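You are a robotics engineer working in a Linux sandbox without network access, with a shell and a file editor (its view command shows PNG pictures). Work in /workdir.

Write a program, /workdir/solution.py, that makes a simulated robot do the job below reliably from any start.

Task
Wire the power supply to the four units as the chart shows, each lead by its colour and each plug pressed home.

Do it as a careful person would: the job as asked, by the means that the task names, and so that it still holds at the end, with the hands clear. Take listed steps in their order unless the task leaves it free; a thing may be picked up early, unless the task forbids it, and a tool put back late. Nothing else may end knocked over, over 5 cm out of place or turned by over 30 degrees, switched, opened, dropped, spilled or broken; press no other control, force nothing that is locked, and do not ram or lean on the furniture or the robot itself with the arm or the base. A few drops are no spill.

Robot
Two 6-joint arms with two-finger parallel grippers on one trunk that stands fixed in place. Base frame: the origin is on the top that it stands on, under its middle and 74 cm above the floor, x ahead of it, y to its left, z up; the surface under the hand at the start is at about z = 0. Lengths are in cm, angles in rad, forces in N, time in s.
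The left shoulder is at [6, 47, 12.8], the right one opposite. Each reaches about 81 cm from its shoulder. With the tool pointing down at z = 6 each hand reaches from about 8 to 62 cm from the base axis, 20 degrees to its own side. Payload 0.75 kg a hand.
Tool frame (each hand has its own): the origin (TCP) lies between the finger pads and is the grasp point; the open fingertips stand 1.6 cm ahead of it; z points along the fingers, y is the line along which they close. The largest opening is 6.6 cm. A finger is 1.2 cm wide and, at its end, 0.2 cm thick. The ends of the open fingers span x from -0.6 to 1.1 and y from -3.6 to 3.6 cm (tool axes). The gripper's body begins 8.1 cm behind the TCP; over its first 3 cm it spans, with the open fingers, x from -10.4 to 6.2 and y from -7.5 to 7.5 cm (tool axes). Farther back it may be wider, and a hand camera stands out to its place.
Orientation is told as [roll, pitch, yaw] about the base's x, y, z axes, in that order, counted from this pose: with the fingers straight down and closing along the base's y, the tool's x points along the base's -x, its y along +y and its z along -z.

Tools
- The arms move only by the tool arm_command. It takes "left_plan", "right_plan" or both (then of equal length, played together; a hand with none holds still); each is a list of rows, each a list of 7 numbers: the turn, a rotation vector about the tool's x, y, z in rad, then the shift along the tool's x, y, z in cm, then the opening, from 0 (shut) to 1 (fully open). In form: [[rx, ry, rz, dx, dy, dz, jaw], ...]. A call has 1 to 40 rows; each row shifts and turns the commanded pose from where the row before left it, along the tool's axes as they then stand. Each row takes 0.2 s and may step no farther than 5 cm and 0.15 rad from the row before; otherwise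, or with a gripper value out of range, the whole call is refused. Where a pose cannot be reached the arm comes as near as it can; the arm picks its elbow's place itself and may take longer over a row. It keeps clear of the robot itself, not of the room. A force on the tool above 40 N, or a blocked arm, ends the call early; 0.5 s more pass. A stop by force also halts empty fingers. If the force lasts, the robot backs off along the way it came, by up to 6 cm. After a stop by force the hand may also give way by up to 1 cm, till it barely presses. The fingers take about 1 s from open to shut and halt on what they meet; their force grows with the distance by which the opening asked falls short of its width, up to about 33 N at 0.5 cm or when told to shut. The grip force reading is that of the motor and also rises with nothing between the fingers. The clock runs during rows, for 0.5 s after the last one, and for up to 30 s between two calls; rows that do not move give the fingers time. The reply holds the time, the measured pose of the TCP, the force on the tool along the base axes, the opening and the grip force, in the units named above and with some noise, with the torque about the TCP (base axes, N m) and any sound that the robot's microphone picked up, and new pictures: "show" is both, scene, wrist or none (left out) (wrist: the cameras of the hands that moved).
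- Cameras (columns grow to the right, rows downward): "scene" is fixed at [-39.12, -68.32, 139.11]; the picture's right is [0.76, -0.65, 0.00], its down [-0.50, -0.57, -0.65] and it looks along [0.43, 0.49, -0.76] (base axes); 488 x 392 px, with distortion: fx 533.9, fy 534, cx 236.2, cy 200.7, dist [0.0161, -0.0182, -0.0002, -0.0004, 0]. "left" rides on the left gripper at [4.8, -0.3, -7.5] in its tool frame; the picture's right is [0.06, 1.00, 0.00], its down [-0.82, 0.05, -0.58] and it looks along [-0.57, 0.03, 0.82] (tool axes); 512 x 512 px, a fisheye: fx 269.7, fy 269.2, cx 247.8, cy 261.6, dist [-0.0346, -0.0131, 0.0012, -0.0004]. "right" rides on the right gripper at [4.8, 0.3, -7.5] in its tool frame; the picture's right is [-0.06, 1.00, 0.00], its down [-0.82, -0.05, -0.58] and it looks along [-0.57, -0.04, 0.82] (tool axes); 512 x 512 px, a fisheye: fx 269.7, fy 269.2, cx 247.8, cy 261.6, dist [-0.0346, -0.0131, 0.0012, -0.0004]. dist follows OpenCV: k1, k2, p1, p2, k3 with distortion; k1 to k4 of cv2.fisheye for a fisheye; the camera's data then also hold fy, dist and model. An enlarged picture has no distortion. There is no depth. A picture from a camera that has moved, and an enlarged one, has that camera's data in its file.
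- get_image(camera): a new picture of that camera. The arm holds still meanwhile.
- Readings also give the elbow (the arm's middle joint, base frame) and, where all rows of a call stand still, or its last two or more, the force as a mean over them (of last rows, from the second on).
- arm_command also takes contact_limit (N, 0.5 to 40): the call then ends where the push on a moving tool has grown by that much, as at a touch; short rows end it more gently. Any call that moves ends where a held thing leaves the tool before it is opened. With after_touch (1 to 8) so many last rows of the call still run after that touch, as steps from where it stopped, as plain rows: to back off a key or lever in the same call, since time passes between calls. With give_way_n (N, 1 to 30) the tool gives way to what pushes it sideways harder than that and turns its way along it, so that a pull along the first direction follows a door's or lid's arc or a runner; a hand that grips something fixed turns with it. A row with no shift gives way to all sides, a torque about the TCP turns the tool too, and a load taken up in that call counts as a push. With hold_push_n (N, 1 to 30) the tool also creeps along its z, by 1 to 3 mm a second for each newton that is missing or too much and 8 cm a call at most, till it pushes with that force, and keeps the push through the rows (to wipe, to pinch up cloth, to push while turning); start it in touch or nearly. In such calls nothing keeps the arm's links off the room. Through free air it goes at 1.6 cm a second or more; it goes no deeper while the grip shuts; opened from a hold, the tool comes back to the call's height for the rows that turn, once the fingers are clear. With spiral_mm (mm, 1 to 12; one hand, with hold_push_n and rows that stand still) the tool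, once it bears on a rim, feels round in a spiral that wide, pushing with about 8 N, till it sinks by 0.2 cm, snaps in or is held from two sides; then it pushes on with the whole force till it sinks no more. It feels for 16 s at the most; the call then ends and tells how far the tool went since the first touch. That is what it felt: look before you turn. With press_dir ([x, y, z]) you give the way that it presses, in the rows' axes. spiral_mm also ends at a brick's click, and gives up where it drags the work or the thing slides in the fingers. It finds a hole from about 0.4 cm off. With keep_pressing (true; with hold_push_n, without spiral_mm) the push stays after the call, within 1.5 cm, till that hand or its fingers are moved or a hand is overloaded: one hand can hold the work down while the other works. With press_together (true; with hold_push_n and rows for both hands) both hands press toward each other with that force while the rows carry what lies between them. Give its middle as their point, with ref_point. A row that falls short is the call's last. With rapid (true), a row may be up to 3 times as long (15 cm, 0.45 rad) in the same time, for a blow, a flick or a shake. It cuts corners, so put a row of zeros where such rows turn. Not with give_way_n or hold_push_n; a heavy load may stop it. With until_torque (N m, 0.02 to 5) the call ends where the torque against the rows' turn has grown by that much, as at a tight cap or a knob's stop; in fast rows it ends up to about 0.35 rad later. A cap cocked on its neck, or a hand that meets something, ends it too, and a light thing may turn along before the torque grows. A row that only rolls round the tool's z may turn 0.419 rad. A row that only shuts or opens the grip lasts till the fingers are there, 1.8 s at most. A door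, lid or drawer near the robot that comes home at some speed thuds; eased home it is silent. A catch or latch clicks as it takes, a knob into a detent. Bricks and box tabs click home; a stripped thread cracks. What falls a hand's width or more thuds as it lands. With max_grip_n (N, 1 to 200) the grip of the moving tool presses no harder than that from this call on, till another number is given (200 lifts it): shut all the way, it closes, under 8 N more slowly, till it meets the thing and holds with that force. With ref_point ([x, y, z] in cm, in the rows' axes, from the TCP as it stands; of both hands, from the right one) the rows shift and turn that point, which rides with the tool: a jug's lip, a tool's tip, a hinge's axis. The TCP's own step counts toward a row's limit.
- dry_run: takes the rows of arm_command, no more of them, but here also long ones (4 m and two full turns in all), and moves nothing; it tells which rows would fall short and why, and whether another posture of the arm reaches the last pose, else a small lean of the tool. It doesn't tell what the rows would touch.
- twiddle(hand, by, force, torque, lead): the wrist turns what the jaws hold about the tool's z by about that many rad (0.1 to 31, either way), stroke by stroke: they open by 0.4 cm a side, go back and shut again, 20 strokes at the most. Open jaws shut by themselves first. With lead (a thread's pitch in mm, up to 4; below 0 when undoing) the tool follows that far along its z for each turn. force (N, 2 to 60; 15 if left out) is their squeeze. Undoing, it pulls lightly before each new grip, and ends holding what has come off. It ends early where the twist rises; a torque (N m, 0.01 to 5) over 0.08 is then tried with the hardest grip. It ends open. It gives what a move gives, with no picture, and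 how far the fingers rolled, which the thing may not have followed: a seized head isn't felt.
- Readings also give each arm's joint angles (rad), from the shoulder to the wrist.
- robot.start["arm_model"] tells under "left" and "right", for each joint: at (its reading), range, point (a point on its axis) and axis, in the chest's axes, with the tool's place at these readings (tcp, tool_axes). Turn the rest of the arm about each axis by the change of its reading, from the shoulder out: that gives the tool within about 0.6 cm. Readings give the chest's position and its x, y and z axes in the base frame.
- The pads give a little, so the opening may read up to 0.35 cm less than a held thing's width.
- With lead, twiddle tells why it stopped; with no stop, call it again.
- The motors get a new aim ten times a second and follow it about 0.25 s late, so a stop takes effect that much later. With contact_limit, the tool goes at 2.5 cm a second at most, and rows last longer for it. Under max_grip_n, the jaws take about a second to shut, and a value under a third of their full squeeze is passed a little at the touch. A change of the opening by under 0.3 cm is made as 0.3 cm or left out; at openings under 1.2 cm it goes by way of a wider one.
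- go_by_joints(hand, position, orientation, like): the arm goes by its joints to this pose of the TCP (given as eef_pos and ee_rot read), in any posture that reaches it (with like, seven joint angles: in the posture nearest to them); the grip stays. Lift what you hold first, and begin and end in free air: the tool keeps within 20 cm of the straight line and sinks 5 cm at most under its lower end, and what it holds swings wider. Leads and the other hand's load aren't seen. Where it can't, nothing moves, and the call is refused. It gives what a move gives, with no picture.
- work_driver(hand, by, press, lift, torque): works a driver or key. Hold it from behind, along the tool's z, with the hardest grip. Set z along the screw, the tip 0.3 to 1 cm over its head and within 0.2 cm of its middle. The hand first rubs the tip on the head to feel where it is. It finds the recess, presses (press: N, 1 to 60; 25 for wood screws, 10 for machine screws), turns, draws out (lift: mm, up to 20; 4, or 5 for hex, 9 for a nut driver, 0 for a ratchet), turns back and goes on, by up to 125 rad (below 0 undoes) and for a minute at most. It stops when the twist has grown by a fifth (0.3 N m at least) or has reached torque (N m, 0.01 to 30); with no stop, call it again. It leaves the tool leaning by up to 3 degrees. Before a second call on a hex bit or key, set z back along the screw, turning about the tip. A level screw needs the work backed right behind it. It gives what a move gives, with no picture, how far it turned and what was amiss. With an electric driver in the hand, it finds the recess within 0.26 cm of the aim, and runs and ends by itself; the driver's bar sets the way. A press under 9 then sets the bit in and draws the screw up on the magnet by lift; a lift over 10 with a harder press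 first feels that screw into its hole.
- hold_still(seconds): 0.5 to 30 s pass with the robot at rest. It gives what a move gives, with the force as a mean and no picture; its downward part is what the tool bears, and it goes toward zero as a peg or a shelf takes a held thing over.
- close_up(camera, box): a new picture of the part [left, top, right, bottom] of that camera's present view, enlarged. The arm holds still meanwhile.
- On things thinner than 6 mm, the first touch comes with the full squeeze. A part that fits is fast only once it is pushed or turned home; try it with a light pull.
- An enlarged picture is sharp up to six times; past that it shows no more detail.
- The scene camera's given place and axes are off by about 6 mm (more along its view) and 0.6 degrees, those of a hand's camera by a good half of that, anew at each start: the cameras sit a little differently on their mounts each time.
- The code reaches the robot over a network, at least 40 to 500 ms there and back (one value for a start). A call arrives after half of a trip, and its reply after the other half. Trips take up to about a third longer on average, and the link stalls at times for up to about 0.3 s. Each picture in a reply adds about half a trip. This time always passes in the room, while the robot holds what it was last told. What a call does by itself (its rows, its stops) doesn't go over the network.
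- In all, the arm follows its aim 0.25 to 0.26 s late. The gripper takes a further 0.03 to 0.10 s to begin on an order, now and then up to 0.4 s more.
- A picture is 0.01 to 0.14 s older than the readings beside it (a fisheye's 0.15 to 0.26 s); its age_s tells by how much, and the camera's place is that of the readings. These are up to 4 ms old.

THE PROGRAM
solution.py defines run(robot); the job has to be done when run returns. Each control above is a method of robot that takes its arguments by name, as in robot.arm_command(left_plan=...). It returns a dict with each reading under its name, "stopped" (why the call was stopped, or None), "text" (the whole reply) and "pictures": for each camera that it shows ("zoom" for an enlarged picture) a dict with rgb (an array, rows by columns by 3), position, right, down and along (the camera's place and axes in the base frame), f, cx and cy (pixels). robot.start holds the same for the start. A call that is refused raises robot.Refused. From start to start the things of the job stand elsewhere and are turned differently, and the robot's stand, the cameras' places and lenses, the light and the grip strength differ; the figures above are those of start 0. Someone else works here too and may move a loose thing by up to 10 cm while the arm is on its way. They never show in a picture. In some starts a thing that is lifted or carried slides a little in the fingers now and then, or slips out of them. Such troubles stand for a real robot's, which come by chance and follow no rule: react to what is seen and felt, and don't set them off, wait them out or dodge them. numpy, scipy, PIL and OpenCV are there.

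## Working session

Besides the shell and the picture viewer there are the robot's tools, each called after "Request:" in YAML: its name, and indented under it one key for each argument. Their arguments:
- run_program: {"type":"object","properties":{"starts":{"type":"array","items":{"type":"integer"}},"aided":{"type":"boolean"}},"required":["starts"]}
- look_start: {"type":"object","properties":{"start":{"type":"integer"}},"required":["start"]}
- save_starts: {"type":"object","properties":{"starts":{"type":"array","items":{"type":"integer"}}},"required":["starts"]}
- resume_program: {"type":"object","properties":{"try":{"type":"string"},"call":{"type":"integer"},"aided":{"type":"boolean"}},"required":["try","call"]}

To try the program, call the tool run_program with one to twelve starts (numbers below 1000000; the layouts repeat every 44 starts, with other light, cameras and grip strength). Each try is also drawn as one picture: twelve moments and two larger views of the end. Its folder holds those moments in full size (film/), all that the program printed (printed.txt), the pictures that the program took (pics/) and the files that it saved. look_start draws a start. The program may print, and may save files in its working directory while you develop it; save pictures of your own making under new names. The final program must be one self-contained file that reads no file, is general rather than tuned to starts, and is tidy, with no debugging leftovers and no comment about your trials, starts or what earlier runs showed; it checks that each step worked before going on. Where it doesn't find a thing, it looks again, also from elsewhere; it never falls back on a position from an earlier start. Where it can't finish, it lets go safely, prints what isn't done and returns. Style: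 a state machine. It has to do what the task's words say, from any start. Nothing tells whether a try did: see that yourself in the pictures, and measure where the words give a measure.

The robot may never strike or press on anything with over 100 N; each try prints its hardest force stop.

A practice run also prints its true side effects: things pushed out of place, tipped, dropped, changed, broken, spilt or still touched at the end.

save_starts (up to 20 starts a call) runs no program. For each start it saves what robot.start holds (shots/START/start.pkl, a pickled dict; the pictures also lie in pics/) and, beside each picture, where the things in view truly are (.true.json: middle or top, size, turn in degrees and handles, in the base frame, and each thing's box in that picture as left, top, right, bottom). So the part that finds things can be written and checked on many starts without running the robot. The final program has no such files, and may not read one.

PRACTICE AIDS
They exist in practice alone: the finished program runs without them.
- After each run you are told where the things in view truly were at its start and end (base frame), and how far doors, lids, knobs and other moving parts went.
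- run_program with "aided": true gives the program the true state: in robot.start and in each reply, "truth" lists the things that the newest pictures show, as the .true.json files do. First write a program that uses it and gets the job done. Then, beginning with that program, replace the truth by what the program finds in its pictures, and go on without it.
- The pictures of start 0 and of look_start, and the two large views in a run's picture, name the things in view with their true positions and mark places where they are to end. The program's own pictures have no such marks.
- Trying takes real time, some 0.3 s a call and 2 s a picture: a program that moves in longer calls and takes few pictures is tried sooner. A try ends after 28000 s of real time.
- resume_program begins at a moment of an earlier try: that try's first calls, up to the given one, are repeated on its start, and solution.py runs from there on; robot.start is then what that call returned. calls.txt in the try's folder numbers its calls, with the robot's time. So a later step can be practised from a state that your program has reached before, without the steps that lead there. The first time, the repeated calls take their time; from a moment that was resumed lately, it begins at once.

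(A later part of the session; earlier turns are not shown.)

```bash
cd /workdir && sed -n 285,312p src/80_job.py && cat src/75_cell.py src/45_cord.py && cat dev/hook.py dev/trace.py
```

```text
            plans += [plan._replace(cost=plan.cost + 20 * (plan.cost > RELAY_COST + 2))
                      for plan in self.tactics.relay_plans()]
        return State.PICK if self._adopt(plans) else State.PLAN_TUG

    def plan_tug(self):
        """A plug that the fingers cannot get round is to be moved by its cord."""
        if not self._adopt([plan for traced in self._trace_cord() for plan in self.tactics.tugging_plans(*traced)]):
            self.failed_grasps.clear()
            raise Setback(f"the {self.colour} lead is out of the hands' reach")
        return State.PINCH_CORD

    def _sight_loose(self, plug, enlarged):
        """The plug as the hand's camera now shows it; it may have moved, as the hand pushes its cord."""
        view, twin = self.cell.picture(self.arm), self.room.twin(self.colour, self.plan.plug)
        finder = self._finder([view]).without(twin)
        seen = finder.fit(Guesses([plug], 1.0, 0.3))
        if seen.score < 0.8:
            seen = max([seen] + [other for other in finder.search() if norm(other.centre - plug.centre) < 7],
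                       key=lambda other: other.score)
        if enlarged:
            finder = self._finder([self.cell.close_up(self.arm, view, seen.centre, 2.8)]).without(twin)
            seen = finder.sharpen(finder.fit(Guesses([seen], 0.6, 0.2)))
        if seen.score < 0.7 or angle_between(seen.axis, self.plan.plug.axis) > 0.7:
            raise Setback(f"the {self.colour} plug is not where it was")
        return seen.settled(view.pose.p)

    def _adapted(self, grasp, plug):
        """That grasp of the plug as it now lies, at another angle if need be."""


# ---------------------------------------------------------------- the robot and what it sees

class Cell:
    """The two arms, their cameras, the running calibration and the room."""

    def __init__(self, robot):
        self.robot, self.reply = robot, robot.start
        start = robot.start
        chest = Pose(Rotation.from_matrix(np.array(start["chest axes"]).T).as_matrix(), start["chest position"])
        kinematics = {side: Kinematics(start["arm_model"][side], chest) for side in SIDES}
        mounts = {side: reading_of(start, side).inverse() @ View(start["pictures"][side]).pose for side in SIDES}
        self.calibration = Calibration(kinematics, mounts)
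        self.room = Room(self.calibration)
        self.arms = {side: Arm(self, side) for side in SIDES}
        self.finder = BaseFinder()
        self.heard = Counter()

    def call(self, control, **arguments):
        """Uses one of the robot's controls, counting the sounds of plugs that snap home or pop out."""
        reply = getattr(self.robot, control)(**arguments)
        self.heard.update(sound for sound in ("snap", "pop") if sound in str(reply.get("heard")))
        return reply

    def _hand_view(self, arm, picture, light=None):
        mount = self.calibration.mount(arm.side)
        view = View(picture, mount, arm.opening(), light)
        view.pose = arm.tool() @ mount
        return view

    def first_picture(self, arm):
        return self._hand_view(arm, self.robot.start["pictures"][arm.side])

    def picture(self, arm):
        return self._hand_view(arm, self.call("get_image", camera=arm.side)["pictures"][arm.side])

    def look(self, arm):
        """A new picture from the arm's camera, placed by the base where that shows in it."""
        view = self.picture(arm)
        view.marks = self._sight_base(arm, view)
        if not view.marks and self._marks_due(view) >= 12 and self._seek_base(view, 13.0, 30):
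            view.marks = self._sight_base(arm, view)
        return view

    def _marks_due(self, view):
        marks = self.calibration.base()(np.c_[self.finder.marks[:, :2], np.full(len(self.finder.marks), TOP)])
        distance = norm(marks - view.pose.p, axis=1)
        return np.sum(view.shows(marks) & (distance < 36) & (view.pose.p[2] - TOP > 0.3 * distance))

    def _sight_base(self, arm, view):
        """Corrects the calibration and the view's pose by the base's print; returns how many marks agree."""
        calibration, read, q = self.calibration, arm.reading(), arm.joints()
        expected, _, cov = calibration.expect(arm.side, read, q)
        spread = 2 * np.sqrt(np.diag(cov)) + np.r_[[0.2] * 3, rad([0.5] * 3)]
        unsure = spread[3:].max() > rad(2.5)
        camera, marks, cov = self.finder.locate(view, expected, spread, reach=4.0 if unsure else 1.5,
                                                yaws=rad([-6, -3, 0, 3, 6] if unsure else [0]),
                                                tilts=rad([-3, 0, 3] if unsure else [0]))
        if len(marks) < (7 if unsure else 4):
            return 0
        if not calibration.observe(arm.side, read, q, camera, cov):
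            if len(marks) < 8:
                return 0
            calibration.place_base(calibration.base(), 1.5)
            if not calibration.observe(arm.side, read, q, camera, cov):
                return 0
        view.pose = calibration.base() @ camera
        return len(marks)

    def find_base(self, arm, view):
        """Searches the whole bench ahead of the robot for the base, whose units face the robot."""
        self.calibration.place_base(Pose(turn(UP * rad(-90)), [32.0, 5.0, 0.0]), 25.0)
        return self._seek_base(view, 25.0, 24) and self._sight_base(arm, view) > 0

    def _seek_base(self, view, reach, swing):
        """Searches the view for the base within reach and swing (degrees) of where it was thought to be."""
        prior = self.calibration.base().inverse() @ view.pose
        camera, marks, _ = self.finder.locate(view, prior, np.r_[[2.0] * 3, rad([4] * 3)], reach, enough=12,
                                              yaws=rad(np.arange(-swing, swing + 1, 3)), tilts=rad([-3, 0, 3]))
        if len(marks) < 10:
            return False
        base = view.pose @ camera.inverse()
        self.calibration.place_base(Pose(base.R, base(UP * TOP)), 3.0)
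        return True

    def close_up(self, arm, view, point, radius):
        """An enlarged picture of what lies within radius of point; the arm has not moved since view."""
        half = np.clip(view.focal[0] * radius / norm(point - view.pose.p), 42, 110)
        middle = np.clip(view.pixels(point), half, view.size - 1 - half)
        box = [int(value) for value in (*(middle - half), *(middle + half))]
        zoom = self._hand_view(arm, self.call("close_up", camera=arm.side, box=box)["pictures"]["zoom"], view.light)
        zoom.pose, zoom.marks = view.pose, view.marks
        return zoom

    def viewpoints(self, arm, target, distance, **options):
        return arm.planner.viewpoints(arm.tool(), target, distance, self.calibration.mount(arm.side), **options)

    def visit(self, arm, viewpoints):
        """Looks from the cheapest of the viewpoints that the arm has a free way to; None if there is none."""
        for _, pose in sorted(viewpoints, key=by_cost)[:4]:
            way = arm.way_to(pose, FULL_OPENING)
            if way is not None:
                arm.travel(pose, FULL_OPENING, way=way)
                return self.look(arm)
        return None

    def look_round(self, arm, target, distance, count=2):
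        """Views of target along different lines of sight."""
        views = []
        for _ in range(count):
            view = self.visit(arm, self.viewpoints(arm, target, distance, taken=[target - v.pose.p for v in views]))
            if view is not None:
                views.append(view)
        return views


# ---------------------------------------------------------------- cords

CORD_LENGTH = 27
BENDS = np.array([(0.0, 0.0)] + [(rad(bend), (k + ring / 2) * np.pi / 4)
                                 for ring, bend in enumerate((10, 22, 40)) for k in range(8)])


def cord_between(first, second):
    """The likely run of a cord from one plug to the other."""
    t = np.linspace(0, 1, 19)[:, None]
    a, b = first.at(RELIEF_END), second.at(RELIEF_END)
    for swell in np.arange(2.0, 20.0):
        run = (1 - t) ** 2 * (a * (1 + 2 * t) - 3 * t * swell * first.axis) \
            + t ** 2 * (b * (3 - 2 * t) - 3 * (1 - t) * swell * second.axis)
        if norm(np.diff(run, axis=0), axis=1).sum() > CORD_LENGTH:
            break
    return np.maximum(run, [-np.inf, -np.inf, CORD_RADIUS])


class CordTracer(PlugFinder):
    """Follows a cord through the views, a centimetre at a time, keeping the likeliest runs."""

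    def _misfits(self, points):
        """For each view, how badly the points fit its patches; a hidden point counts as half a miss."""
        misfits = []
        for view in self.views:
            depth = view.sample(view.colour_depth(self.colour), view.pixels(points), -9)
            miss = np.clip(0.1 - depth * norm(points - view.pose.p, axis=1) / view.focal[0], 0, None) ** 2
            misfits.append(np.where(self._seen(view, points), miss / (miss + 0.2), 0.35))
        return np.array(misfits)

    def _impossible(self, points):
        local = self.base.local(points)[:, None]
        in_block = np.all((local > BLOCKS[:, 0]) & (local < BLOCKS[:, 1]), axis=2).any(axis=1)
        in_foot = (norm((local - FEET)[..., :2], axis=2).min(axis=1) < FOOT_RADIUS) & (points[:, 2] < 1)
        return in_block | in_foot

    def trace(self, plug, twin=None):
        """The cord's run from the plug (to its twin, if that is known), and how many views show each point of it."""
        runs, ways, costs = plug.at(RELIEF_END)[None, None], -plug.axis[None], np.zeros(1)
        bends, rounds = BENDS.T[..., None]
        for left in range(CORD_LENGTH - 1, -1, -1):
            u = unit(np.cross(ways, [0.02, 0.01, 1.0]))[:, None]
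            v = np.cross(ways[:, None], u)
            ways = np.cos(bends) * ways[:, None] + np.sin(bends) * (np.cos(rounds) * u + np.sin(rounds) * v)
            points, ways = (runs[:, -1:] + ways).reshape(-1, 3), ways.reshape(-1, 3)
            costs = (costs[:, None] + 2 * BENDS[:, 0] ** 2).ravel() + self._misfits(points).sum(axis=0) \
                + 2 * self._impossible(points) + 4 * np.clip(CORD_RADIUS - points[:, 2], 0, None) ** 2
            outlook = costs
            if twin is not None:
                near = min(left, 2)
                lacking = norm(points - twin.at(RELIEF_END - near), axis=1) - (left - near)
                outlook = costs + 0.7 * np.clip(lacking, 0, None) ** 2
            order = np.argsort(outlook)[:4000]
            cells = np.round(np.c_[points / 0.4, ways / 0.5][order]).astype(np.int64) @ 997 ** np.arange(6)
            kept = order[np.sort(np.unique(cells, return_index=True)[1])[:500]]
            runs = np.concatenate([runs[kept // len(BENDS)], points[kept, None]], axis=1)
            ways, costs = ways[kept], costs[kept]
        return runs[0], np.sum(self._misfits(runs[0]) < 0.3, axis=0)


import pickle, time as _time
np.set_printoptions(precision=2, suppress=True, linewidth=170)
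LOG = []
def say(*a):
    with open('say.txt', 'a') as f: print(f'[{len(LOG)}]', *a, file=f)
class Logged:
    def __init__(s, robot):
        s._r = robot; s.start = robot.start; s.Refused = robot.Refused; s.truth = robot.start.get('truth', []); s.first = s._pack(robot.start)
    def _pack(s, rep):
        rep = dict(rep)
        rep['pictures'] = {c: dict(p, rgb=cv2.imencode('.png', p['rgb'])[1]) for c, p in rep.get('pictures', {}).items()}
        return rep
    def __getattr__(s, name):
        def call(**kw):
            rep = getattr(s._r, name)(**kw)
            if rep.get('truth'): s.truth = rep['truth']
            LOG.append((name, kw, s._pack(rep)))
            return rep
        return call
    def save(s): pickle.dump((s.first, LOG), open('log.pkl', 'wb'))
    def things(s, name): return [t for t in s.truth if t['name'] == name]
def extra(rep): return [l for l in rep['text'].split('\n') if not l.startswith(('left_', 'right_', 'chest', 't:', 'left joints', 'right joints'))]


# dev tracing
STOP = dict(seated=99, state=None, calls=10**9)
class Halt(BaseException): pass
def _wrap(cls, name, after=None, before=None):
    f = getattr(cls, name)
    def g(self, *a, **k):
        if before: before(self, *a, **k)
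        r = f(self, *a, **k)
        if after: after(self, r, *a, **k)
        return r
    setattr(cls, name, g)
def P(pl): return f'{pl.centre} ax{pl.axis} s{pl.score:.2f}'
def tr(job, colour=None):
    c = colour or job.colour
    return 'TRUE ' + ' '.join(f"{t['centre']} y{t['yaw']:.0f} t{t['tilt']}" for t in job.cell.robot.things(f'{c} plug')) if job.cell.robot.truth else ''
def snapshot(job, name):
    robot = job.cell.robot; reply = job.cell.reply
    job.cell.robot = None; job.cell.reply = {k: v for k, v in reply.items() if k != 'pictures'}
    keep = dict(calls=len(LOG) + OFFSET[0], state=name, x=job.calibration.x.copy(), cov=job.calibration.cov.copy(), wiring=job.wiring, colour=job.colour,
                chart=None if job.room.chart is None else (job.room.chart.R, job.room.chart.p), seated=dict(job.room.seated),
                loose={c: [(p.centre, p.axis, p.score) for p in v] for c, v in job.room.loose.items()}, hints=copy.deepcopy(job.hints), unchecked=list(job.unchecked), unhooked=set(job.unhooked), confirmed=set(job.confirmed), side=job.arm and job.arm.side,
                aims={s: (a.aim.R, a.aim.p, a.aim_is_sure, a.jaw) for s, a in job.cell.arms.items()})
    job.cell.robot, job.cell.reply = robot, reply
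    SNAPS.append(keep)
SNAPS = []; OFFSET = [0]; T0 = _time.time()
def _state(name):
    def before(job):
        say(f"== {name} {job.colour} t={job.cell.reply['t']:.0f} wall={_time.time()-T0:.0f}")
        if name == 'choose_lead': snapshot(job, name)
        if name == STOP['state'] or name == 'choose_lead' and len(job.confirmed) >= STOP['seated'] or len(LOG) > STOP['calls']: raise Halt
    f = getattr(Job, name)
    def g(job):
        before(job)
        try: return f(job)
        except Exception as e:
            say('!! SETBACK', name, e, extra(job.cell.reply)); raise
    setattr(Job, name, g)
for _s in State: _state(_s.name.lower())
_wrap(Job, 'calibrate', lambda j, r: say('cal', np.degrees(j.calibration.x[:6]), j.calibration.x[6:9], np.degrees(j.calibration.x[12:18]), j.calibration.x[18:21], j.calibration.x[24:], [round(j.calibration.doubt(s), 2) for s in SIDES]))
_wrap(Job, 'read_chart', lambda j, r: say('chart', j.room.chart.p, j.wiring))
_wrap(Cell, 'look', lambda c, v, arm: say('look', arm.side, 'marks', v.marks, 'tool', arm.tool().p, 'resid', (arm.reckoning(v)(c.room.socket(5)) - c.room.socket(5))))
_wrap(Job, '_note_plugs', lambda j, r, views: [say('  note', c, [P(p) for p in j.room.loose[c]], len(r[c]), tr(j, c)) for c in HUES if j.room.loose[c] or c == j.colour])
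def show_plan(j, r):
    p = j.plan
    if r in (State.PICK, State.PINCH_CORD): say('plan', p.side, round(np.degrees(p.grasp.angle)), f'cost {p.cost:.1f}', j.colour, p.plug.centre, p.spot.centre if p.socket is None else SOCKET_NAMES[p.socket], f'overhang {p.overhang:.1f}' if p.overhang else '', f'LIFT {p.lift.side} {p.lift.grip.p}' if p.lift else '')
for _n in ('make_plan', 'plan_tug', 'check_cord'): _wrap(Job, _n, show_plan)
_wrap(CordTracer, 'trace', lambda t, r, *a: say('  traced', ''.join(map(str, r[1])), 'under', np.all(np.abs(t.base.local(r[0])) < BLOCKS[1, 1], axis=-1).sum(), 'foot', max(round(cv2.pointPolygonTest(r[0][:, None, :2].astype(np.float32), f[:2].tolist(), True), 1) for f in t.base(FEET))))
def peek(j, label):
    if j.cell.robot.truth:
        j.cell.robot.get_image(camera='scene'); say('  ', label, [(t['centre'], t['yaw'], t['tilt']) for t in j.cell.robot.things('machine base')], tr(j))
_wrap(Job, 'raise_base', lambda j, r: (say('  raised', j.arm.other.tool().p - j.hold_on_base.p, j.cell.reply[j.arm.other.side + '_contact_force'], j.arm.other.opening()), peek(j, 'base up')), lambda j: peek(j, 'base before'))
_wrap(Job, 'lower_base', lambda j, r: peek(j, 'base down'))
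_wrap(Job, '_sight_loose', lambda j, r, *a, **k: say('  loose', P(r), 'inhand', j.arm.tool().local(r.centre), 'F', j.arm.push(), tr(j)))
_wrap(Job, 'pick', lambda j, r: say('  picked', j.arm.opening(), P(j.arm.held)))
_wrap(Job, '_take_sight', lambda j, r: say('  held', P(j.arm.held), f'change {r:.2f}', 'world', P(j.arm.plug()), 'tip', j.arm.plug().tip - j.mouth, tr(j)))
_wrap(Job, '_sight_seated', lambda j, r, v: say('  seated', SOCKET_NAMES[j.number], r and f'{P(r)} gap {r.at(BODY_FRONT)[2] - TOP:.2f}', f'dist {norm(v.pose.p - j.room.socket(j.number)):.0f}', tr(j)))
_wrap(Job, 'carry', lambda j, r: j.room.loose[j.colour] and (say('  landing', j.room.loose[j.colour][0].centre, 'cs', round(np.degrees(heading_of(cord_side(j.seat.R)))), 'bearing', round(np.degrees(heading_of(j.room.loose[j.colour][0].axis)))), peek(j, 'landed')))
CUR = {}
_wrap(Job, '_peck', lambda j, r, s: (say(f'  pecked {s[2] - r:.2f}'), CUR.clear()), lambda j, s: CUR.update(socket=s))
_wrap(Job, 'press', lambda j, r: CUR.clear(), lambda j: CUR.update(socket=j.mouth))
_wrap(Job, 'recover', None, lambda j: CUR.clear())
_wrap(Arm, 'bear_down', None, lambda a, o, f, l: say('   bear', f, o.p))
_wrap(Arm, 'nudge', lambda a, r, sh, *x, **k: CUR and say('    nudge', np.array(sh, float), 'tip', a.plug().tip - CUR['socket'], 'F', np.array(a.cell.reply[a.side + '_contact_force']), a.opening()))
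_wrap(Arm, 'relax', lambda a, r: say('    relax', extra(a.cell.reply), a.tool().p, np.array(a.cell.reply[a.side + '_contact_force'])))
_wrap(Arm, 'feel', lambda a, r, sh: say('    feel' if r else '    snag', sh, a.tool().p, np.array(a.cell.reply[a.side + '_contact_force'])))
_wrap(Cell, 'call', lambda c, r, *a, **k: 'heard' in r and say('    HEARD', r['heard']))
_wrap(Arm, 'grip', lambda a, r, o: say('    grip', o, a.opening(), a.tool().p))

def restore(robot, folder, calls):
    first, _ = pickle.load(open(f'/workdir/runs/{folder}/log.pkl', 'rb'))
    snap = [s for s in pickle.load(open(f'/workdir/runs/{folder}/snaps.pkl', 'rb')) if s['calls'] == calls][0]
    first['pictures'] = {c: dict(p, rgb=cv2.imdecode(p['rgb'], 1)) for c, p in first['pictures'].items()}
    robot.first = robot._pack(first); robot.start = first; job = Job(robot); OFFSET[0] = calls
    job.cell.reply = robot.hold_still(seconds=.5)
    job.calibration.x, job.calibration.cov, job.wiring, job.hints = snap['x'], snap['cov'], snap['wiring'], snap['hints']
    job.room.chart = Pose(*snap['chart']); job.room.seated.update(snap['seated'])
    for c, v in snap['loose'].items(): job.room.loose[c] = [Plug(*p) for p in v]
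    for s, (R, p, sure, jaw) in snap['aims'].items():
        a = job.cell.arms[s]; a.aim, a.aim_is_sure, a.jaw = Pose(R, p), sure, jaw
    job.arm = job.cell.arms[snap['side']]; job.base_found = job.surveyed = True; job.calibrated = set(SIDES)
    job.unchecked, job.confirmed = snap.get('unchecked', []), snap.get('confirmed', set())
    job.unhooked = snap.get('unhooked', set())
    job.find_base = lambda: State.CHOOSE_LEAD
    return job
RESUME = None
def run(robot):
    robot = Logged(robot)
    try: (restore(robot, *RESUME) if RESUME else Job(robot)).run()
    except Halt: pass
    except Exception:
        import traceback; say(traceback.format_exc()); raise
    finally:
        robot.save(); pickle.dump(SNAPS, open('snaps.pkl', 'wb')); say('snaps', [(s['calls'], len(s['seated'])) for s in SNAPS], f'wall {_time.time()-T0:.0f}')
```

```bash
cd /workdir && cat dev/brief.sh dev/span.sh && dev/brief.sh 025_start13 170 | head -120
```

```text
#!/bin/bash
# brief trace of a run
grep -E "plan (left|right)|SETBACK|landing|landed|== regrip|== verify|Error|Trace|raised|base (up|down)|snaps|snag|HEARD (pop|thud|rip)|== inspect" /workdir/runs/$1/say.txt | sed -e "s/'stops so far[^']*',\? \?//" -e "s/snaps.*wall/wall/" -e 's/  */ /g' -e 's/hand out of reach, approached as far as the arm can//' -e 's/(the readings are from after the stop); the commanded pose is now the//' -e 's/landed \[([^)]*)\]/landed/' | cut -c1-${2:-150}
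#!/bin/bash
# span.sh RUN first last [width]
awk -v a=$2 -v b=$3 '{n=substr($1,2,length($1)-2)+0; if (n>=a && n<=b) print}' /workdir/runs/$1/say.txt | sed -e "s/'stops so far[^']*',\? \?//" -e 's/  */ /g' | cut -c1-${4:-210}
[41] plan right 105 cost 9.2 red [ 34.3 -13.78 0.65] [ 18.97 -18.01 0.64] LIFT left [ 9.9 -2.44 4.94]
[73] !! SETBACK raise_base the left arm was stopped ['stopped in row 2 (left hand): the force on the tool passed its limit at 40 N  measured one']
[75] !! SETBACK relay the right arm has no free way []
[77] !! SETBACK relay the right arm has no free way []
[88] base down [([38.7, 7.5, 2.3], -96.0, 0)] TRUE [33.5, -8.6, 0.7] y116 t91 [33.7, -13.4, 0.7] y111 t90
[98] plan right 105 cost 9.5 red [ 33.61 -13.82 0.66] [ 19.95 -17.01 0.64] LIFT left [ 9.9 -2.44 4.94]
[126] !! SETBACK raise_base the left arm was stopped ['stopped in row 2 (left hand): the force on the tool passed its limit at 40 N  measured one']
[128] !! SETBACK relay the right arm has no free way []
[130] !! SETBACK relay the right arm has no free way []
[141] base down [([38.7, 7.5, 2.3], -96.0, 0)] TRUE [34.0, -8.2, 0.7] y115 t91 [33.8, -14.3, 0.7] y115 t90
[146] !! SETBACK check_cord the right arm fell short []
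[154] !! SETBACK check_cord the right arm fell short []
[164] plan right 105 cost 8.9 red [ 33.68 -14.72 0.63] [ 20.4 -16.61 0.64] LIFT left [ 9.9 -2.44 4.94]
[198] !! SETBACK raise_base the left arm was stopped ['stopped in row 2 (left hand): the force on the tool passed its limit at 40 N  measured one']
[200] !! SETBACK relay the right arm has no free way []
[202] !! SETBACK relay the right arm has no free way []
[204] !! SETBACK recover the right arm was stopped ['stopped in row 10 (right hand): the force on the tool passed its limit at 40 N  measured one']
[214] base down [([38.7, 7.5, 2.3], -96.0, 0)] TRUE [34.9, -7.8, 0.6] y114 t90 [34.3, -14.4, 0.7] y114 t90
[225] plan right 105 cost 9.0 red [ 34.2 -14.76 0.61] [ 21.34 -16.26 0.64] LIFT left [ 9.9 -2.44 4.94]
[259] !! SETBACK raise_base the left arm was stopped ['stopped in row 2 (left hand): the force on the tool passed its limit at 40 N  measured one']
[261] !! SETBACK relay the right arm has no free way []
[263] !! SETBACK relay the right arm has no free way []
[274] base down [([38.7, 7.5, 2.3], -96.0, 0)] TRUE [34.8, -7.8, 0.7] y112 t91 [33.1, -15.2, 0.7] y117 t90
[284] plan right 105 cost 8.6 red [ 32.96 -15.65 0.67] [ 21.31 -16.3 0.64] LIFT left [ 9.9 -2.44 4.94]
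[315] !! SETBACK raise_base the left arm was stopped ['stopped in row 2 (left hand): the force on the tool passed its limit at 40 N  measured one']
[317] !! SETBACK relay the right arm has no free way []
[319] !! SETBACK relay the right arm has no free way []
[330] base down [([38.7, 7.5, 2.3], -96.0, 0)] TRUE [34.9, -7.8, 0.6] y113 t90 [34.7, -15.4, 0.7] y119 t90
[333] !! SETBACK find_plugs the right arm fell short []
[337] !! SETBACK find_plugs the right arm fell short []
[341] !! SETBACK find_plugs the right arm fell short []
[345] !! SETBACK find_plugs the right arm fell short []
[349] !! SETBACK find_plugs the right arm fell short []
[353] !! SETBACK find_plugs the right arm fell short []
[361] plan left 58 cost 7.1 yellow [32.59 32.53 0.75] HEATER 
[381] landing [17.46 -8.16 0.64] cs -121 bearing -160
[382] landed TRUE [33.3, -2.0, 9.2] y-23 t10 [16.6, -9.6, 1.2] y92 t62
[410] plan left 58 cost 6.1 yellow [15.68 -8.21 1.22] C 
[448] plan left 52 cost 5.4 blue [43.12 35.72 0.62] PUMP 
[465] landing [48.76 28.27 0.64] cs -1 bearing 40
[466] landed TRUE [35.6, 18.0, 9.4] y91 t2 [52.1, 29.5, 1.1] y-50 t65
[488] plan left 52 cost 4.2 blue [51.91 29.05 0.76] B 
[530] plan right 58 cost 9.8 green [ 30.56 -21.99 0.86] D 
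[550] landing [ 28.06 -11.86 0.64] cs 120 bearing -150
[551] landed TRUE [41.9, -3.5, 6.9] y-152 t5 [25.4, -6.4, 1.1] y-41 t65
[589] == inspect green t=890 wall=2598
[592] !! SETBACK inspect the right arm fell short []
[596] plan right 58 cost 3.6 green [ 22.4 -11.51 1.15] BRUSH 
[619] wall 2737
```

```bash
cd /workdir && cat dev/rows.py; dev/span.sh 025_start13 41 90 230; python dev/rows.py 025_start13 60 78
```

```text
# python dev/rows.py run first last : commanded path of these calls
exec(open('/workdir/dev/load.py').read())
first,d=pickle.load(open(f'/workdir/runs/{sys.argv[1]}/log.pkl','rb'))
for i in range(int(sys.argv[2]),int(sys.argv[3])+1):
    n,kw,r=d[i-1]; prev=next(x[2] for x in d[i-2::-1] if 'left_eef_pos' in x[2])
    side=next((s for s in SIDES if s+'_plan' in kw),None)
    print(i,n,side,{k:v for k,v in kw.items() if not k.endswith('_plan')})
    if side:
        p=reading_of(prev,side)
        for k,row in enumerate(kw[side+'_plan']):
            p=p@Pose(turn(row[:3]),row[3:6])
            if k%int(sys.argv[4] if len(sys.argv)>4 else 1)==0 or k==len(kw[side+'_plan'])-1: print('    ',k+1,p.p,'z',p.R[:,2],'x',p.R[:,0])
    if 'left_eef_pos' in r:
        for s in ([side] if side else SIDES): print('  ->',s,r[s+'_eef_pos'],'F',r[s+'_contact_force'],'M',r[s+'_moment'],'q',r[s+'_joint angles'],r['stopped'])
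[41] look right marks 12 tool [ 35.45 -16.17 14.02] resid [-0. -0. -0.]
[41] note red ['[32.51 -9.99 0.65] ax[-0.9 -0.43 -0.01] s0.98', '[ 34.3 -13.78 0.65] ax[-0.9 -0.43 0.01] s0.98'] 2 TRUE [32.6, -9.6, 0.7] y116 t90 [34.4, -13.4, 0.7] y116 t90
[41] note blue ['[43.2 35.75 0.45] ax[-0.97 -0.2 0.16] s0.92', '[44.34 31.67 0.41] ax[-0.97 -0.16 0.17] s0.92'] 0 TRUE [42.8, 36.2, 0.7] y106 t90 [43.9, 32.1, 0.7] y106 t90
[41] note yellow ['[32.6 32.56 0.58] ax[-0.78 0.63 0.01] s0.97', '[29.94 29.32 0.59] ax[-0.78 0.63 0.02] s0.96'] 0 TRUE [32.3, 33.0, 0.7] y51 t90 [29.7, 29.7, 0.7] y51 t90
[41] note green ['[ 30.54 -21.73 0.67] ax[-0.94 0.33 -0.09] s0.97', '[ 28.84 -25.69 0.49] ax[-0.95 0.27 -0.14] s0.96'] 2 TRUE [30.8, -21.4, 0.7] y70 t90
[41] traced 3333300000000000333333333333 under 11 foot 1.4
[41] plan right 105 cost 9.2 red [ 34.3 -13.78 0.65] [ 18.97 -18.01 0.64] LIFT left [ 9.9 -2.44 4.94]
[41] == pick red t=94 wall=180
[43] loose [ 34.24 -13.76 0.64] ax[-0.9 -0.44 0.01] s0.94 inhand [ 0.47 -0.39 8.97] F 4.8 TRUE [32.6, -9.6, 0.7] y116 t90 [34.4, -13.4, 0.7] y116 t90
[45] loose [ 34.19 -13.77 0.64] ax[-0.9 -0.43 0.01] s0.92 inhand [-0.3 0.31 4.36] F 3.0 TRUE [32.6, -9.6, 0.7] y116 t90 [34.4, -13.4, 0.7] y116 t90
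[47] loose [ 34.2 -13.74 0.64] ax[-0.91 -0.42 -0.03] s0.90 inhand [0.19 0.01 2.83] F 2.3 TRUE [32.6, -9.6, 0.7] y116 t90 [34.4, -13.4, 0.7] y116 t90
[51] loose [ 34.27 -13.64 0.64] ax[-0.9 -0.43 0. ] s0.89 inhand [ 0.2 -0.13 1.78] F 3.6 TRUE [32.6, -9.6, 0.7] y116 t90 [34.4, -13.4, 0.7] y116 t90
[54] loose [ 34.19 -13.71 0.64] ax[-0.9 -0.43 -0.01] s0.90 inhand [ 0.24 -0.06 1.61] F 9.9 TRUE [32.6, -9.6, 0.7] y116 t90 [34.4, -13.4, 0.7] y116 t90
[57] loose [ 34.18 -13.72 0.64] ax[-0.9 -0.43 0. ] s0.89 inhand [ 0.25 -0.05 1.6 ] F 13.7 TRUE [32.6, -9.6, 0.7] y116 t90 [34.4, -13.4, 0.7] y116 t90
[58] grip 0.0 1.15 [ 34.44 -14.63 1.91]
[59] picked 1.15 [ 0.25 -0.05 1.6 ] ax[ 0.96 -0.01 -0.27] s0.89
[60] base before [([38.7, 7.4, 2.3], -96.0, 0)] TRUE [32.6, -9.6, 0.7] y116 t90 [33.8, -13.8, 3.0] y117 t92
[60] == raise_base red t=117 wall=230
[62] look left marks 18 tool [34.75 -2.19 11.81] resid [ 0.01 -0.02 -0. ]
[64] look left marks 13 tool [34.99 -2.89 8.35] resid [-0.01 -0. -0.05]
[69] grip 0.0 5.58 [34.98 -2.51 4.96]
[73] !! SETBACK raise_base the left arm was stopped ['stopped in row 2 (left hand): the force on the tool passed its limit at 40 N (the readings are from after the stop); the commanded pose is now the measured one']
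[73] == recover red t=136 wall=290
[74] relax [] [ 33.64 -14.96 4.18] [0.1 1.2 3.6]
[75] == relay red t=138 wall=300
[75] !! SETBACK relay the right arm has no free way []
[75] == recover red t=138 wall=300
[76] relax [] [ 33.34 -15.66 5.49] [-1.5 0.1 1.6]
[77] == relay red t=141 wall=319
[77] !! SETBACK relay the right arm has no free way []
[77] == recover red t=141 wall=319
[79] relax [] [ 33.16 -15.7 5. ] [-1.8 1.8 3.2]
[80] grip 2.6 2.56 [ 33.15 -15.72 4.92]
[81] == lower_base red t=146 wall=340
[83] relax ["stopped in row 1 (left hand): the force on the tool changed by as much as was asked; the commanded pose now lies on the row's line, as far along as the tool got"] [34.95 -2.52 4.98] [-3.1 7.9 -1.6]
[84] grip 6.2 6.16 [34.92 -2.53 4.95]
[88] base down [([38.7, 7.5, 2.3], -96.0, 0)] TRUE [33.5, -8.6, 0.7] y116 t91 [33.7, -13.4, 0.7] y111 t90
[88] == find_plugs red t=158 wall=365
[90] look right marks 24 tool [ 29.19 -16.58 11.08] resid [-0.07 -0.03 0.07]
60 get_image None {'camera': 'scene'}
61 arm_command left {}
     1 [29.8  44.16 29.05] z [-0.02  0.06 -1.  ] x [-1.    0.04  0.02]
     2 [30.07 42.18 28.32] z [-0.01  0.07 -1.  ] x [-0.98  0.17  0.02]
     3 [30.34 40.2  27.59] z [ 0.01  0.08 -1.  ] x [-0.95  0.3   0.01]
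     4 [30.61 38.21 26.87] z [ 0.03  0.09 -1.  ] x [-0.9   0.43  0.01]
     5 [30.87 36.22 26.15] z [ 0.04  0.1  -0.99] x [-0.84  0.55  0.02]
     6 [31.12 34.22 25.43] z [ 0.06  0.1  -0.99] x [-0.75  0.66  0.02]
     7 [31.36 32.22 24.71] z [ 0.08  0.11 -0.99] x [-0.66  0.75  0.03]
     8 [31.6  30.22 23.99] z [ 0.1   0.11 -0.99] x [-0.55  0.83  0.04]
     9 [31.83 28.23 23.27] z [ 0.12  0.11 -0.99] x [-0.43  0.9   0.05]
     10 [32.04 26.23 22.56] z [ 0.13  0.11 -0.98] x [-0.31  0.95  0.07]
     11 [32.26 24.24 21.85] z [ 0.15  0.11 -0.98] x [-0.18  0.98  0.09]
     12 [32.46 22.25 21.13] z [ 0.17  0.11 -0.98] x [-0.04  0.99  0.11]
     13 [32.66 20.26 20.42] z [ 0.19  0.11 -0.98] x [0.09 0.99 0.13]
     14 [32.86 18.28 19.71] z [ 0.21  0.11 -0.97] x [0.22 0.96 0.15]
     15 [33.05 16.3  18.99] z [ 0.23  0.1  -0.97] x [0.35 0.92 0.18]
     16 [33.23 14.32 18.28] z [ 0.24  0.09 -0.96] x [0.47 0.86 0.2 ]
     17 [33.41 12.35 17.57] z [ 0.26  0.09 -0.96] x [0.58 0.79 0.23]
     18 [33.59 10.38 16.85] z [ 0.28  0.08 -0.96] x [0.67 0.69 0.25]
     19 [33.77  8.42 16.14] z [ 0.3   0.07 -0.95] x [0.76 0.59 0.28]
     20 [33.94  6.46 15.43] z [ 0.31  0.05 -0.95] x [0.83 0.48 0.3 ]
     21 [34.11  4.51 14.71] z [ 0.33  0.04 -0.94] x [0.88 0.35 0.32]
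     22 [34.28  2.56 14.  ] z [ 0.34  0.03 -0.94] x [0.91 0.22 0.34]
     23 [34.45  0.61 13.28] z [ 0.36  0.01 -0.93] x [0.93 0.09 0.35]
     24 [34.62 -1.33 12.56] z [ 0.37 -0.   -0.93] x [ 0.93 -0.04  0.37]
     25 [34.7  -2.27 12.15] z [ 0.37 -0.01 -0.93] x [ 0.92 -0.11  0.37]
  -> left [34.9, -1.94, 12.27] F [-7.0, 15.1, -2.2] M [0.14, 0.22, 0.12] q [1.162, 0.675, 0.0, 0.955, -0.374, 1.363, -2.039] None
62 get_image None {'camera': 'left'}
63 arm_command left {}
     1 [34.93 -1.99 11.62] z [ 0.39  0.   -0.92] x [ 0.92 -0.11  0.38]
     2 [34.98 -2.08 10.31] z [ 0.38 -0.   -0.92] x [ 0.92 -0.11  0.38]
     3 [35.04 -2.17  9.  ] z [ 0.38 -0.01 -0.92] x [ 0.92 -0.11  0.38]
     4 [35.07 -2.21  8.34] z [ 0.38 -0.01 -0.92] x [ 0.92 -0.11  0.38]
  -> left [35.12, -2.7, 8.81] F [0.9, -1.7, 3.8] M [0.2, 0.16, 0.16] q [1.164, 0.714, 0.0, 1.005, -0.38, 1.265, -2.007] None
64 get_image None {'camera': 'left'}
65 arm_command left {}
     1 [35.08 -2.53  7.99] z [ 0.39 -0.01 -0.92] x [ 0.92 -0.11  0.39]
     2 [35.05 -2.35  7.17] z [ 0.39 -0.02 -0.92] x [ 0.92 -0.11  0.39]
  -> left [35.18, -2.43, 7.27] F [1.3, -1.2, 4.4] M [0.21, 0.04, 0.04] q [1.159, 0.712, 0.0, 1.058, -0.379, 1.213, -2.0] None
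66 arm_command left {}
     1 [35.04 -2.35  6.83] z [ 0.38 -0.02 -0.92] x [ 0.92 -0.12  0.38]
  -> left [35.0, -2.19, 6.56] F [2.1, -4.3, 4.6] M [0.17, 0.19, 0.09] q [1.159, 0.712, 0.0, 1.08, -0.379, 1.196, -1.991] None
67 arm_command left {}
     1 [35.03 -2.33  5.94] z [ 0.38 -0.02 -0.92] x [ 0.92 -0.12  0.38]
  -> left [35.08, -2.34, 6.23] F [0.4, -1.7, 5.0] M [0.21, 0.18, 0.08] q [1.159, 0.717, 0.0, 1.082, -0.38, 1.185, -1.984] None
68 arm_command left {}
     1 [35.03 -2.36  5.46] z [ 0.38 -0.02 -0.92] x [ 0.92 -0.12  0.38]
  -> left [35.1, -2.4, 5.44] F [-1.3, -1.4, 4.1] M [0.2, 0.17, 0.11] q [1.159, 0.728, 0.0, 1.091, -0.384, 1.168, -1.977] None
69 arm_command left {}
     1 [35.1  -2.4   5.44] z [ 0.38 -0.02 -0.92] x [ 0.92 -0.11  0.38]
  -> left [35.11, -2.37, 5.4] F [3.1, -8.0, 7.1] M [-0.19, 0.25, 0.08] q [1.159, 0.728, 0.0, 1.091, -0.386, 1.168, -1.977] None
70 arm_command left {}
     1 [35.15 -2.43  5.61] z [ 0.39 -0.02 -0.92] x [ 0.91 -0.11  0.39]
     2 [35.24 -2.54  6.04] z [ 0.39 -0.03 -0.92] x [ 0.91 -0.11  0.39]
     3 [35.33 -2.65  6.47] z [ 0.4  -0.04 -0.92] x [ 0.91 -0.11  0.4 ]
     4 [35.42 -2.76  6.9 ] z [ 0.4  -0.04 -0.91] x [ 0.91 -0.11  0.41]
     5 [35.51 -2.87  7.32] z [ 0.41 -0.05 -0.91] x [ 0.91 -0.11  0.41]
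     6 [35.56 -2.93  7.54] z [ 0.41 -0.05 -0.91] x [ 0.9  -0.1   0.41]
  -> left [35.11, -2.37, 5.39] F [1.9, -7.1, -4.5] M [0.5, 0.09, 0.18] q [1.161, 0.728, 0.0, 1.094, -0.394, 1.164, -1.972] None
71 arm_command left {}
     1 [35.13 -2.26  5.64] z [ 0.39 -0.02 -0.92] x [ 0.91 -0.12  0.39]
     2 [35.14 -2.14  5.9 ] z [ 0.39 -0.02 -0.92] x [ 0.91 -0.12  0.39]
  -> left [35.11, -2.37, 5.39] F [6.7, -18.3, -7.9] M [0.2, 0.0, 0.12] q [1.161, 0.728, 0.0, 1.094, -0.394, 1.164, -1.972] None
72 arm_command left {}
     1 [35.13 -2.26  5.64] z [ 0.39 -0.02 -0.92] x [ 0.91 -0.12  0.39]
     2 [35.14 -2.14  5.9 ] z [ 0.39 -0.02 -0.92] x [ 0.91 -0.12  0.39]
  -> left [35.1, -2.4, 5.41] F [11.4, -28.1, -10.5] M [0.42, 0.0, 0.29] q [1.161, 0.728, 0.0, 1.094, -0.394, 1.164, -1.972] None
73 arm_command left {}
     1 [35.12 -2.28  5.66] z [ 0.39 -0.02 -0.92] x [ 0.91 -0.12  0.39]
     2 [35.14 -2.15  5.92] z [ 0.39 -0.02 -0.92] x [ 0.91 -0.12  0.39]
  -> left [35.07, -2.39, 5.43] F [2.1, -6.4, 2.6] M [-0.38, 0.22, -0.17] q [1.161, 0.726, 0.0, 1.1, -0.394, 1.161, -1.972] stopped in row 2 (left hand): the force on the tool passed its limit at 40 N (the readings are from after the stop); the commanded pose is now the measured one
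74 arm_command right {}
     1 [ 34.01 -14.58   4.42] z [ 0.02  0.54 -0.84] x [-0.96 -0.24 -0.17]
     2 [ 33.85 -14.74   4.1 ] z [ 0.01  0.54 -0.84] x [-0.96 -0.24 -0.16]
  -> right [34.05, -14.51, 4.61] F [0.1, 1.2, 3.6] M [-0.09, -0.29, -0.11] q [0.661, 0.218, 0.0, 2.058, 0.798, 0.63, -0.243] None
75 arm_command right {}
     1 [ 34.06 -14.51   6.11] z [ 0.02  0.55 -0.84] x [-0.95 -0.24 -0.18]
     2 [ 34.07 -14.51   7.61] z [ 0.02  0.55 -0.84] x [-0.95 -0.24 -0.18]
  -> right [33.77, -14.94, 6.19] F [0.9, 1.0, -7.7] M [0.07, -0.17, -0.16] q [0.656, 0.18, 0.0, 2.039, 0.723, 0.696, -0.145] None
76 arm_command right {}
     1 [ 33.71 -15.01   6.  ] z [-0.01  0.53 -0.85] x [-0.96 -0.24 -0.14]
     2 [ 33.6  -15.15   5.62] z [-0.02  0.53 -0.85] x [-0.96 -0.24 -0.13]
     3 [ 33.48 -15.29   5.24] z [-0.02  0.52 -0.85] x [-0.96 -0.24 -0.12]
     4 [ 33.36 -15.42   4.85] z [-0.03  0.52 -0.85] x [-0.96 -0.24 -0.11]
     5 [ 33.31 -15.49   4.66] z [-0.03  0.52 -0.85] x [-0.96 -0.24 -0.11]
  -> right [33.72, -15.17, 5.93] F [-1.5, 0.1, 1.6] M [0.06, 0.05, -0.06] q [0.651, 0.183, 0.0, 2.046, 0.724, 0.696, -0.147] None
77 arm_command right {}
     1 [ 33.73 -15.16   7.43] z [-0.01  0.53 -0.85] x [-0.96 -0.24 -0.14]
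     2 [ 33.74 -15.16   8.93] z [-0.01  0.53 -0.85] x [-0.96 -0.24 -0.14]
  -> right [33.73, -15.43, 7.65] F [5.0, 4.6, -9.5] M [0.15, -0.14, -0.16] q [0.648, 0.152, 0.0, 2.012, 0.658, 0.763, -0.054] None
78 arm_command right {}
     1 [ 33.69 -15.47   5.9 ] z [-0.02  0.51 -0.86] x [-0.97 -0.23 -0.12]
     2 [ 33.64 -15.5    4.15] z [-0.02  0.51 -0.86] x [-0.97 -0.23 -0.12]
  -> right [33.73, -15.14, 5.6] F [1.6, 0.0, 4.2] M [-0.1, 0.18, 0.15] q [0.653, 0.192, 0.0, 2.046, 0.728, 0.691, -0.152] None
```

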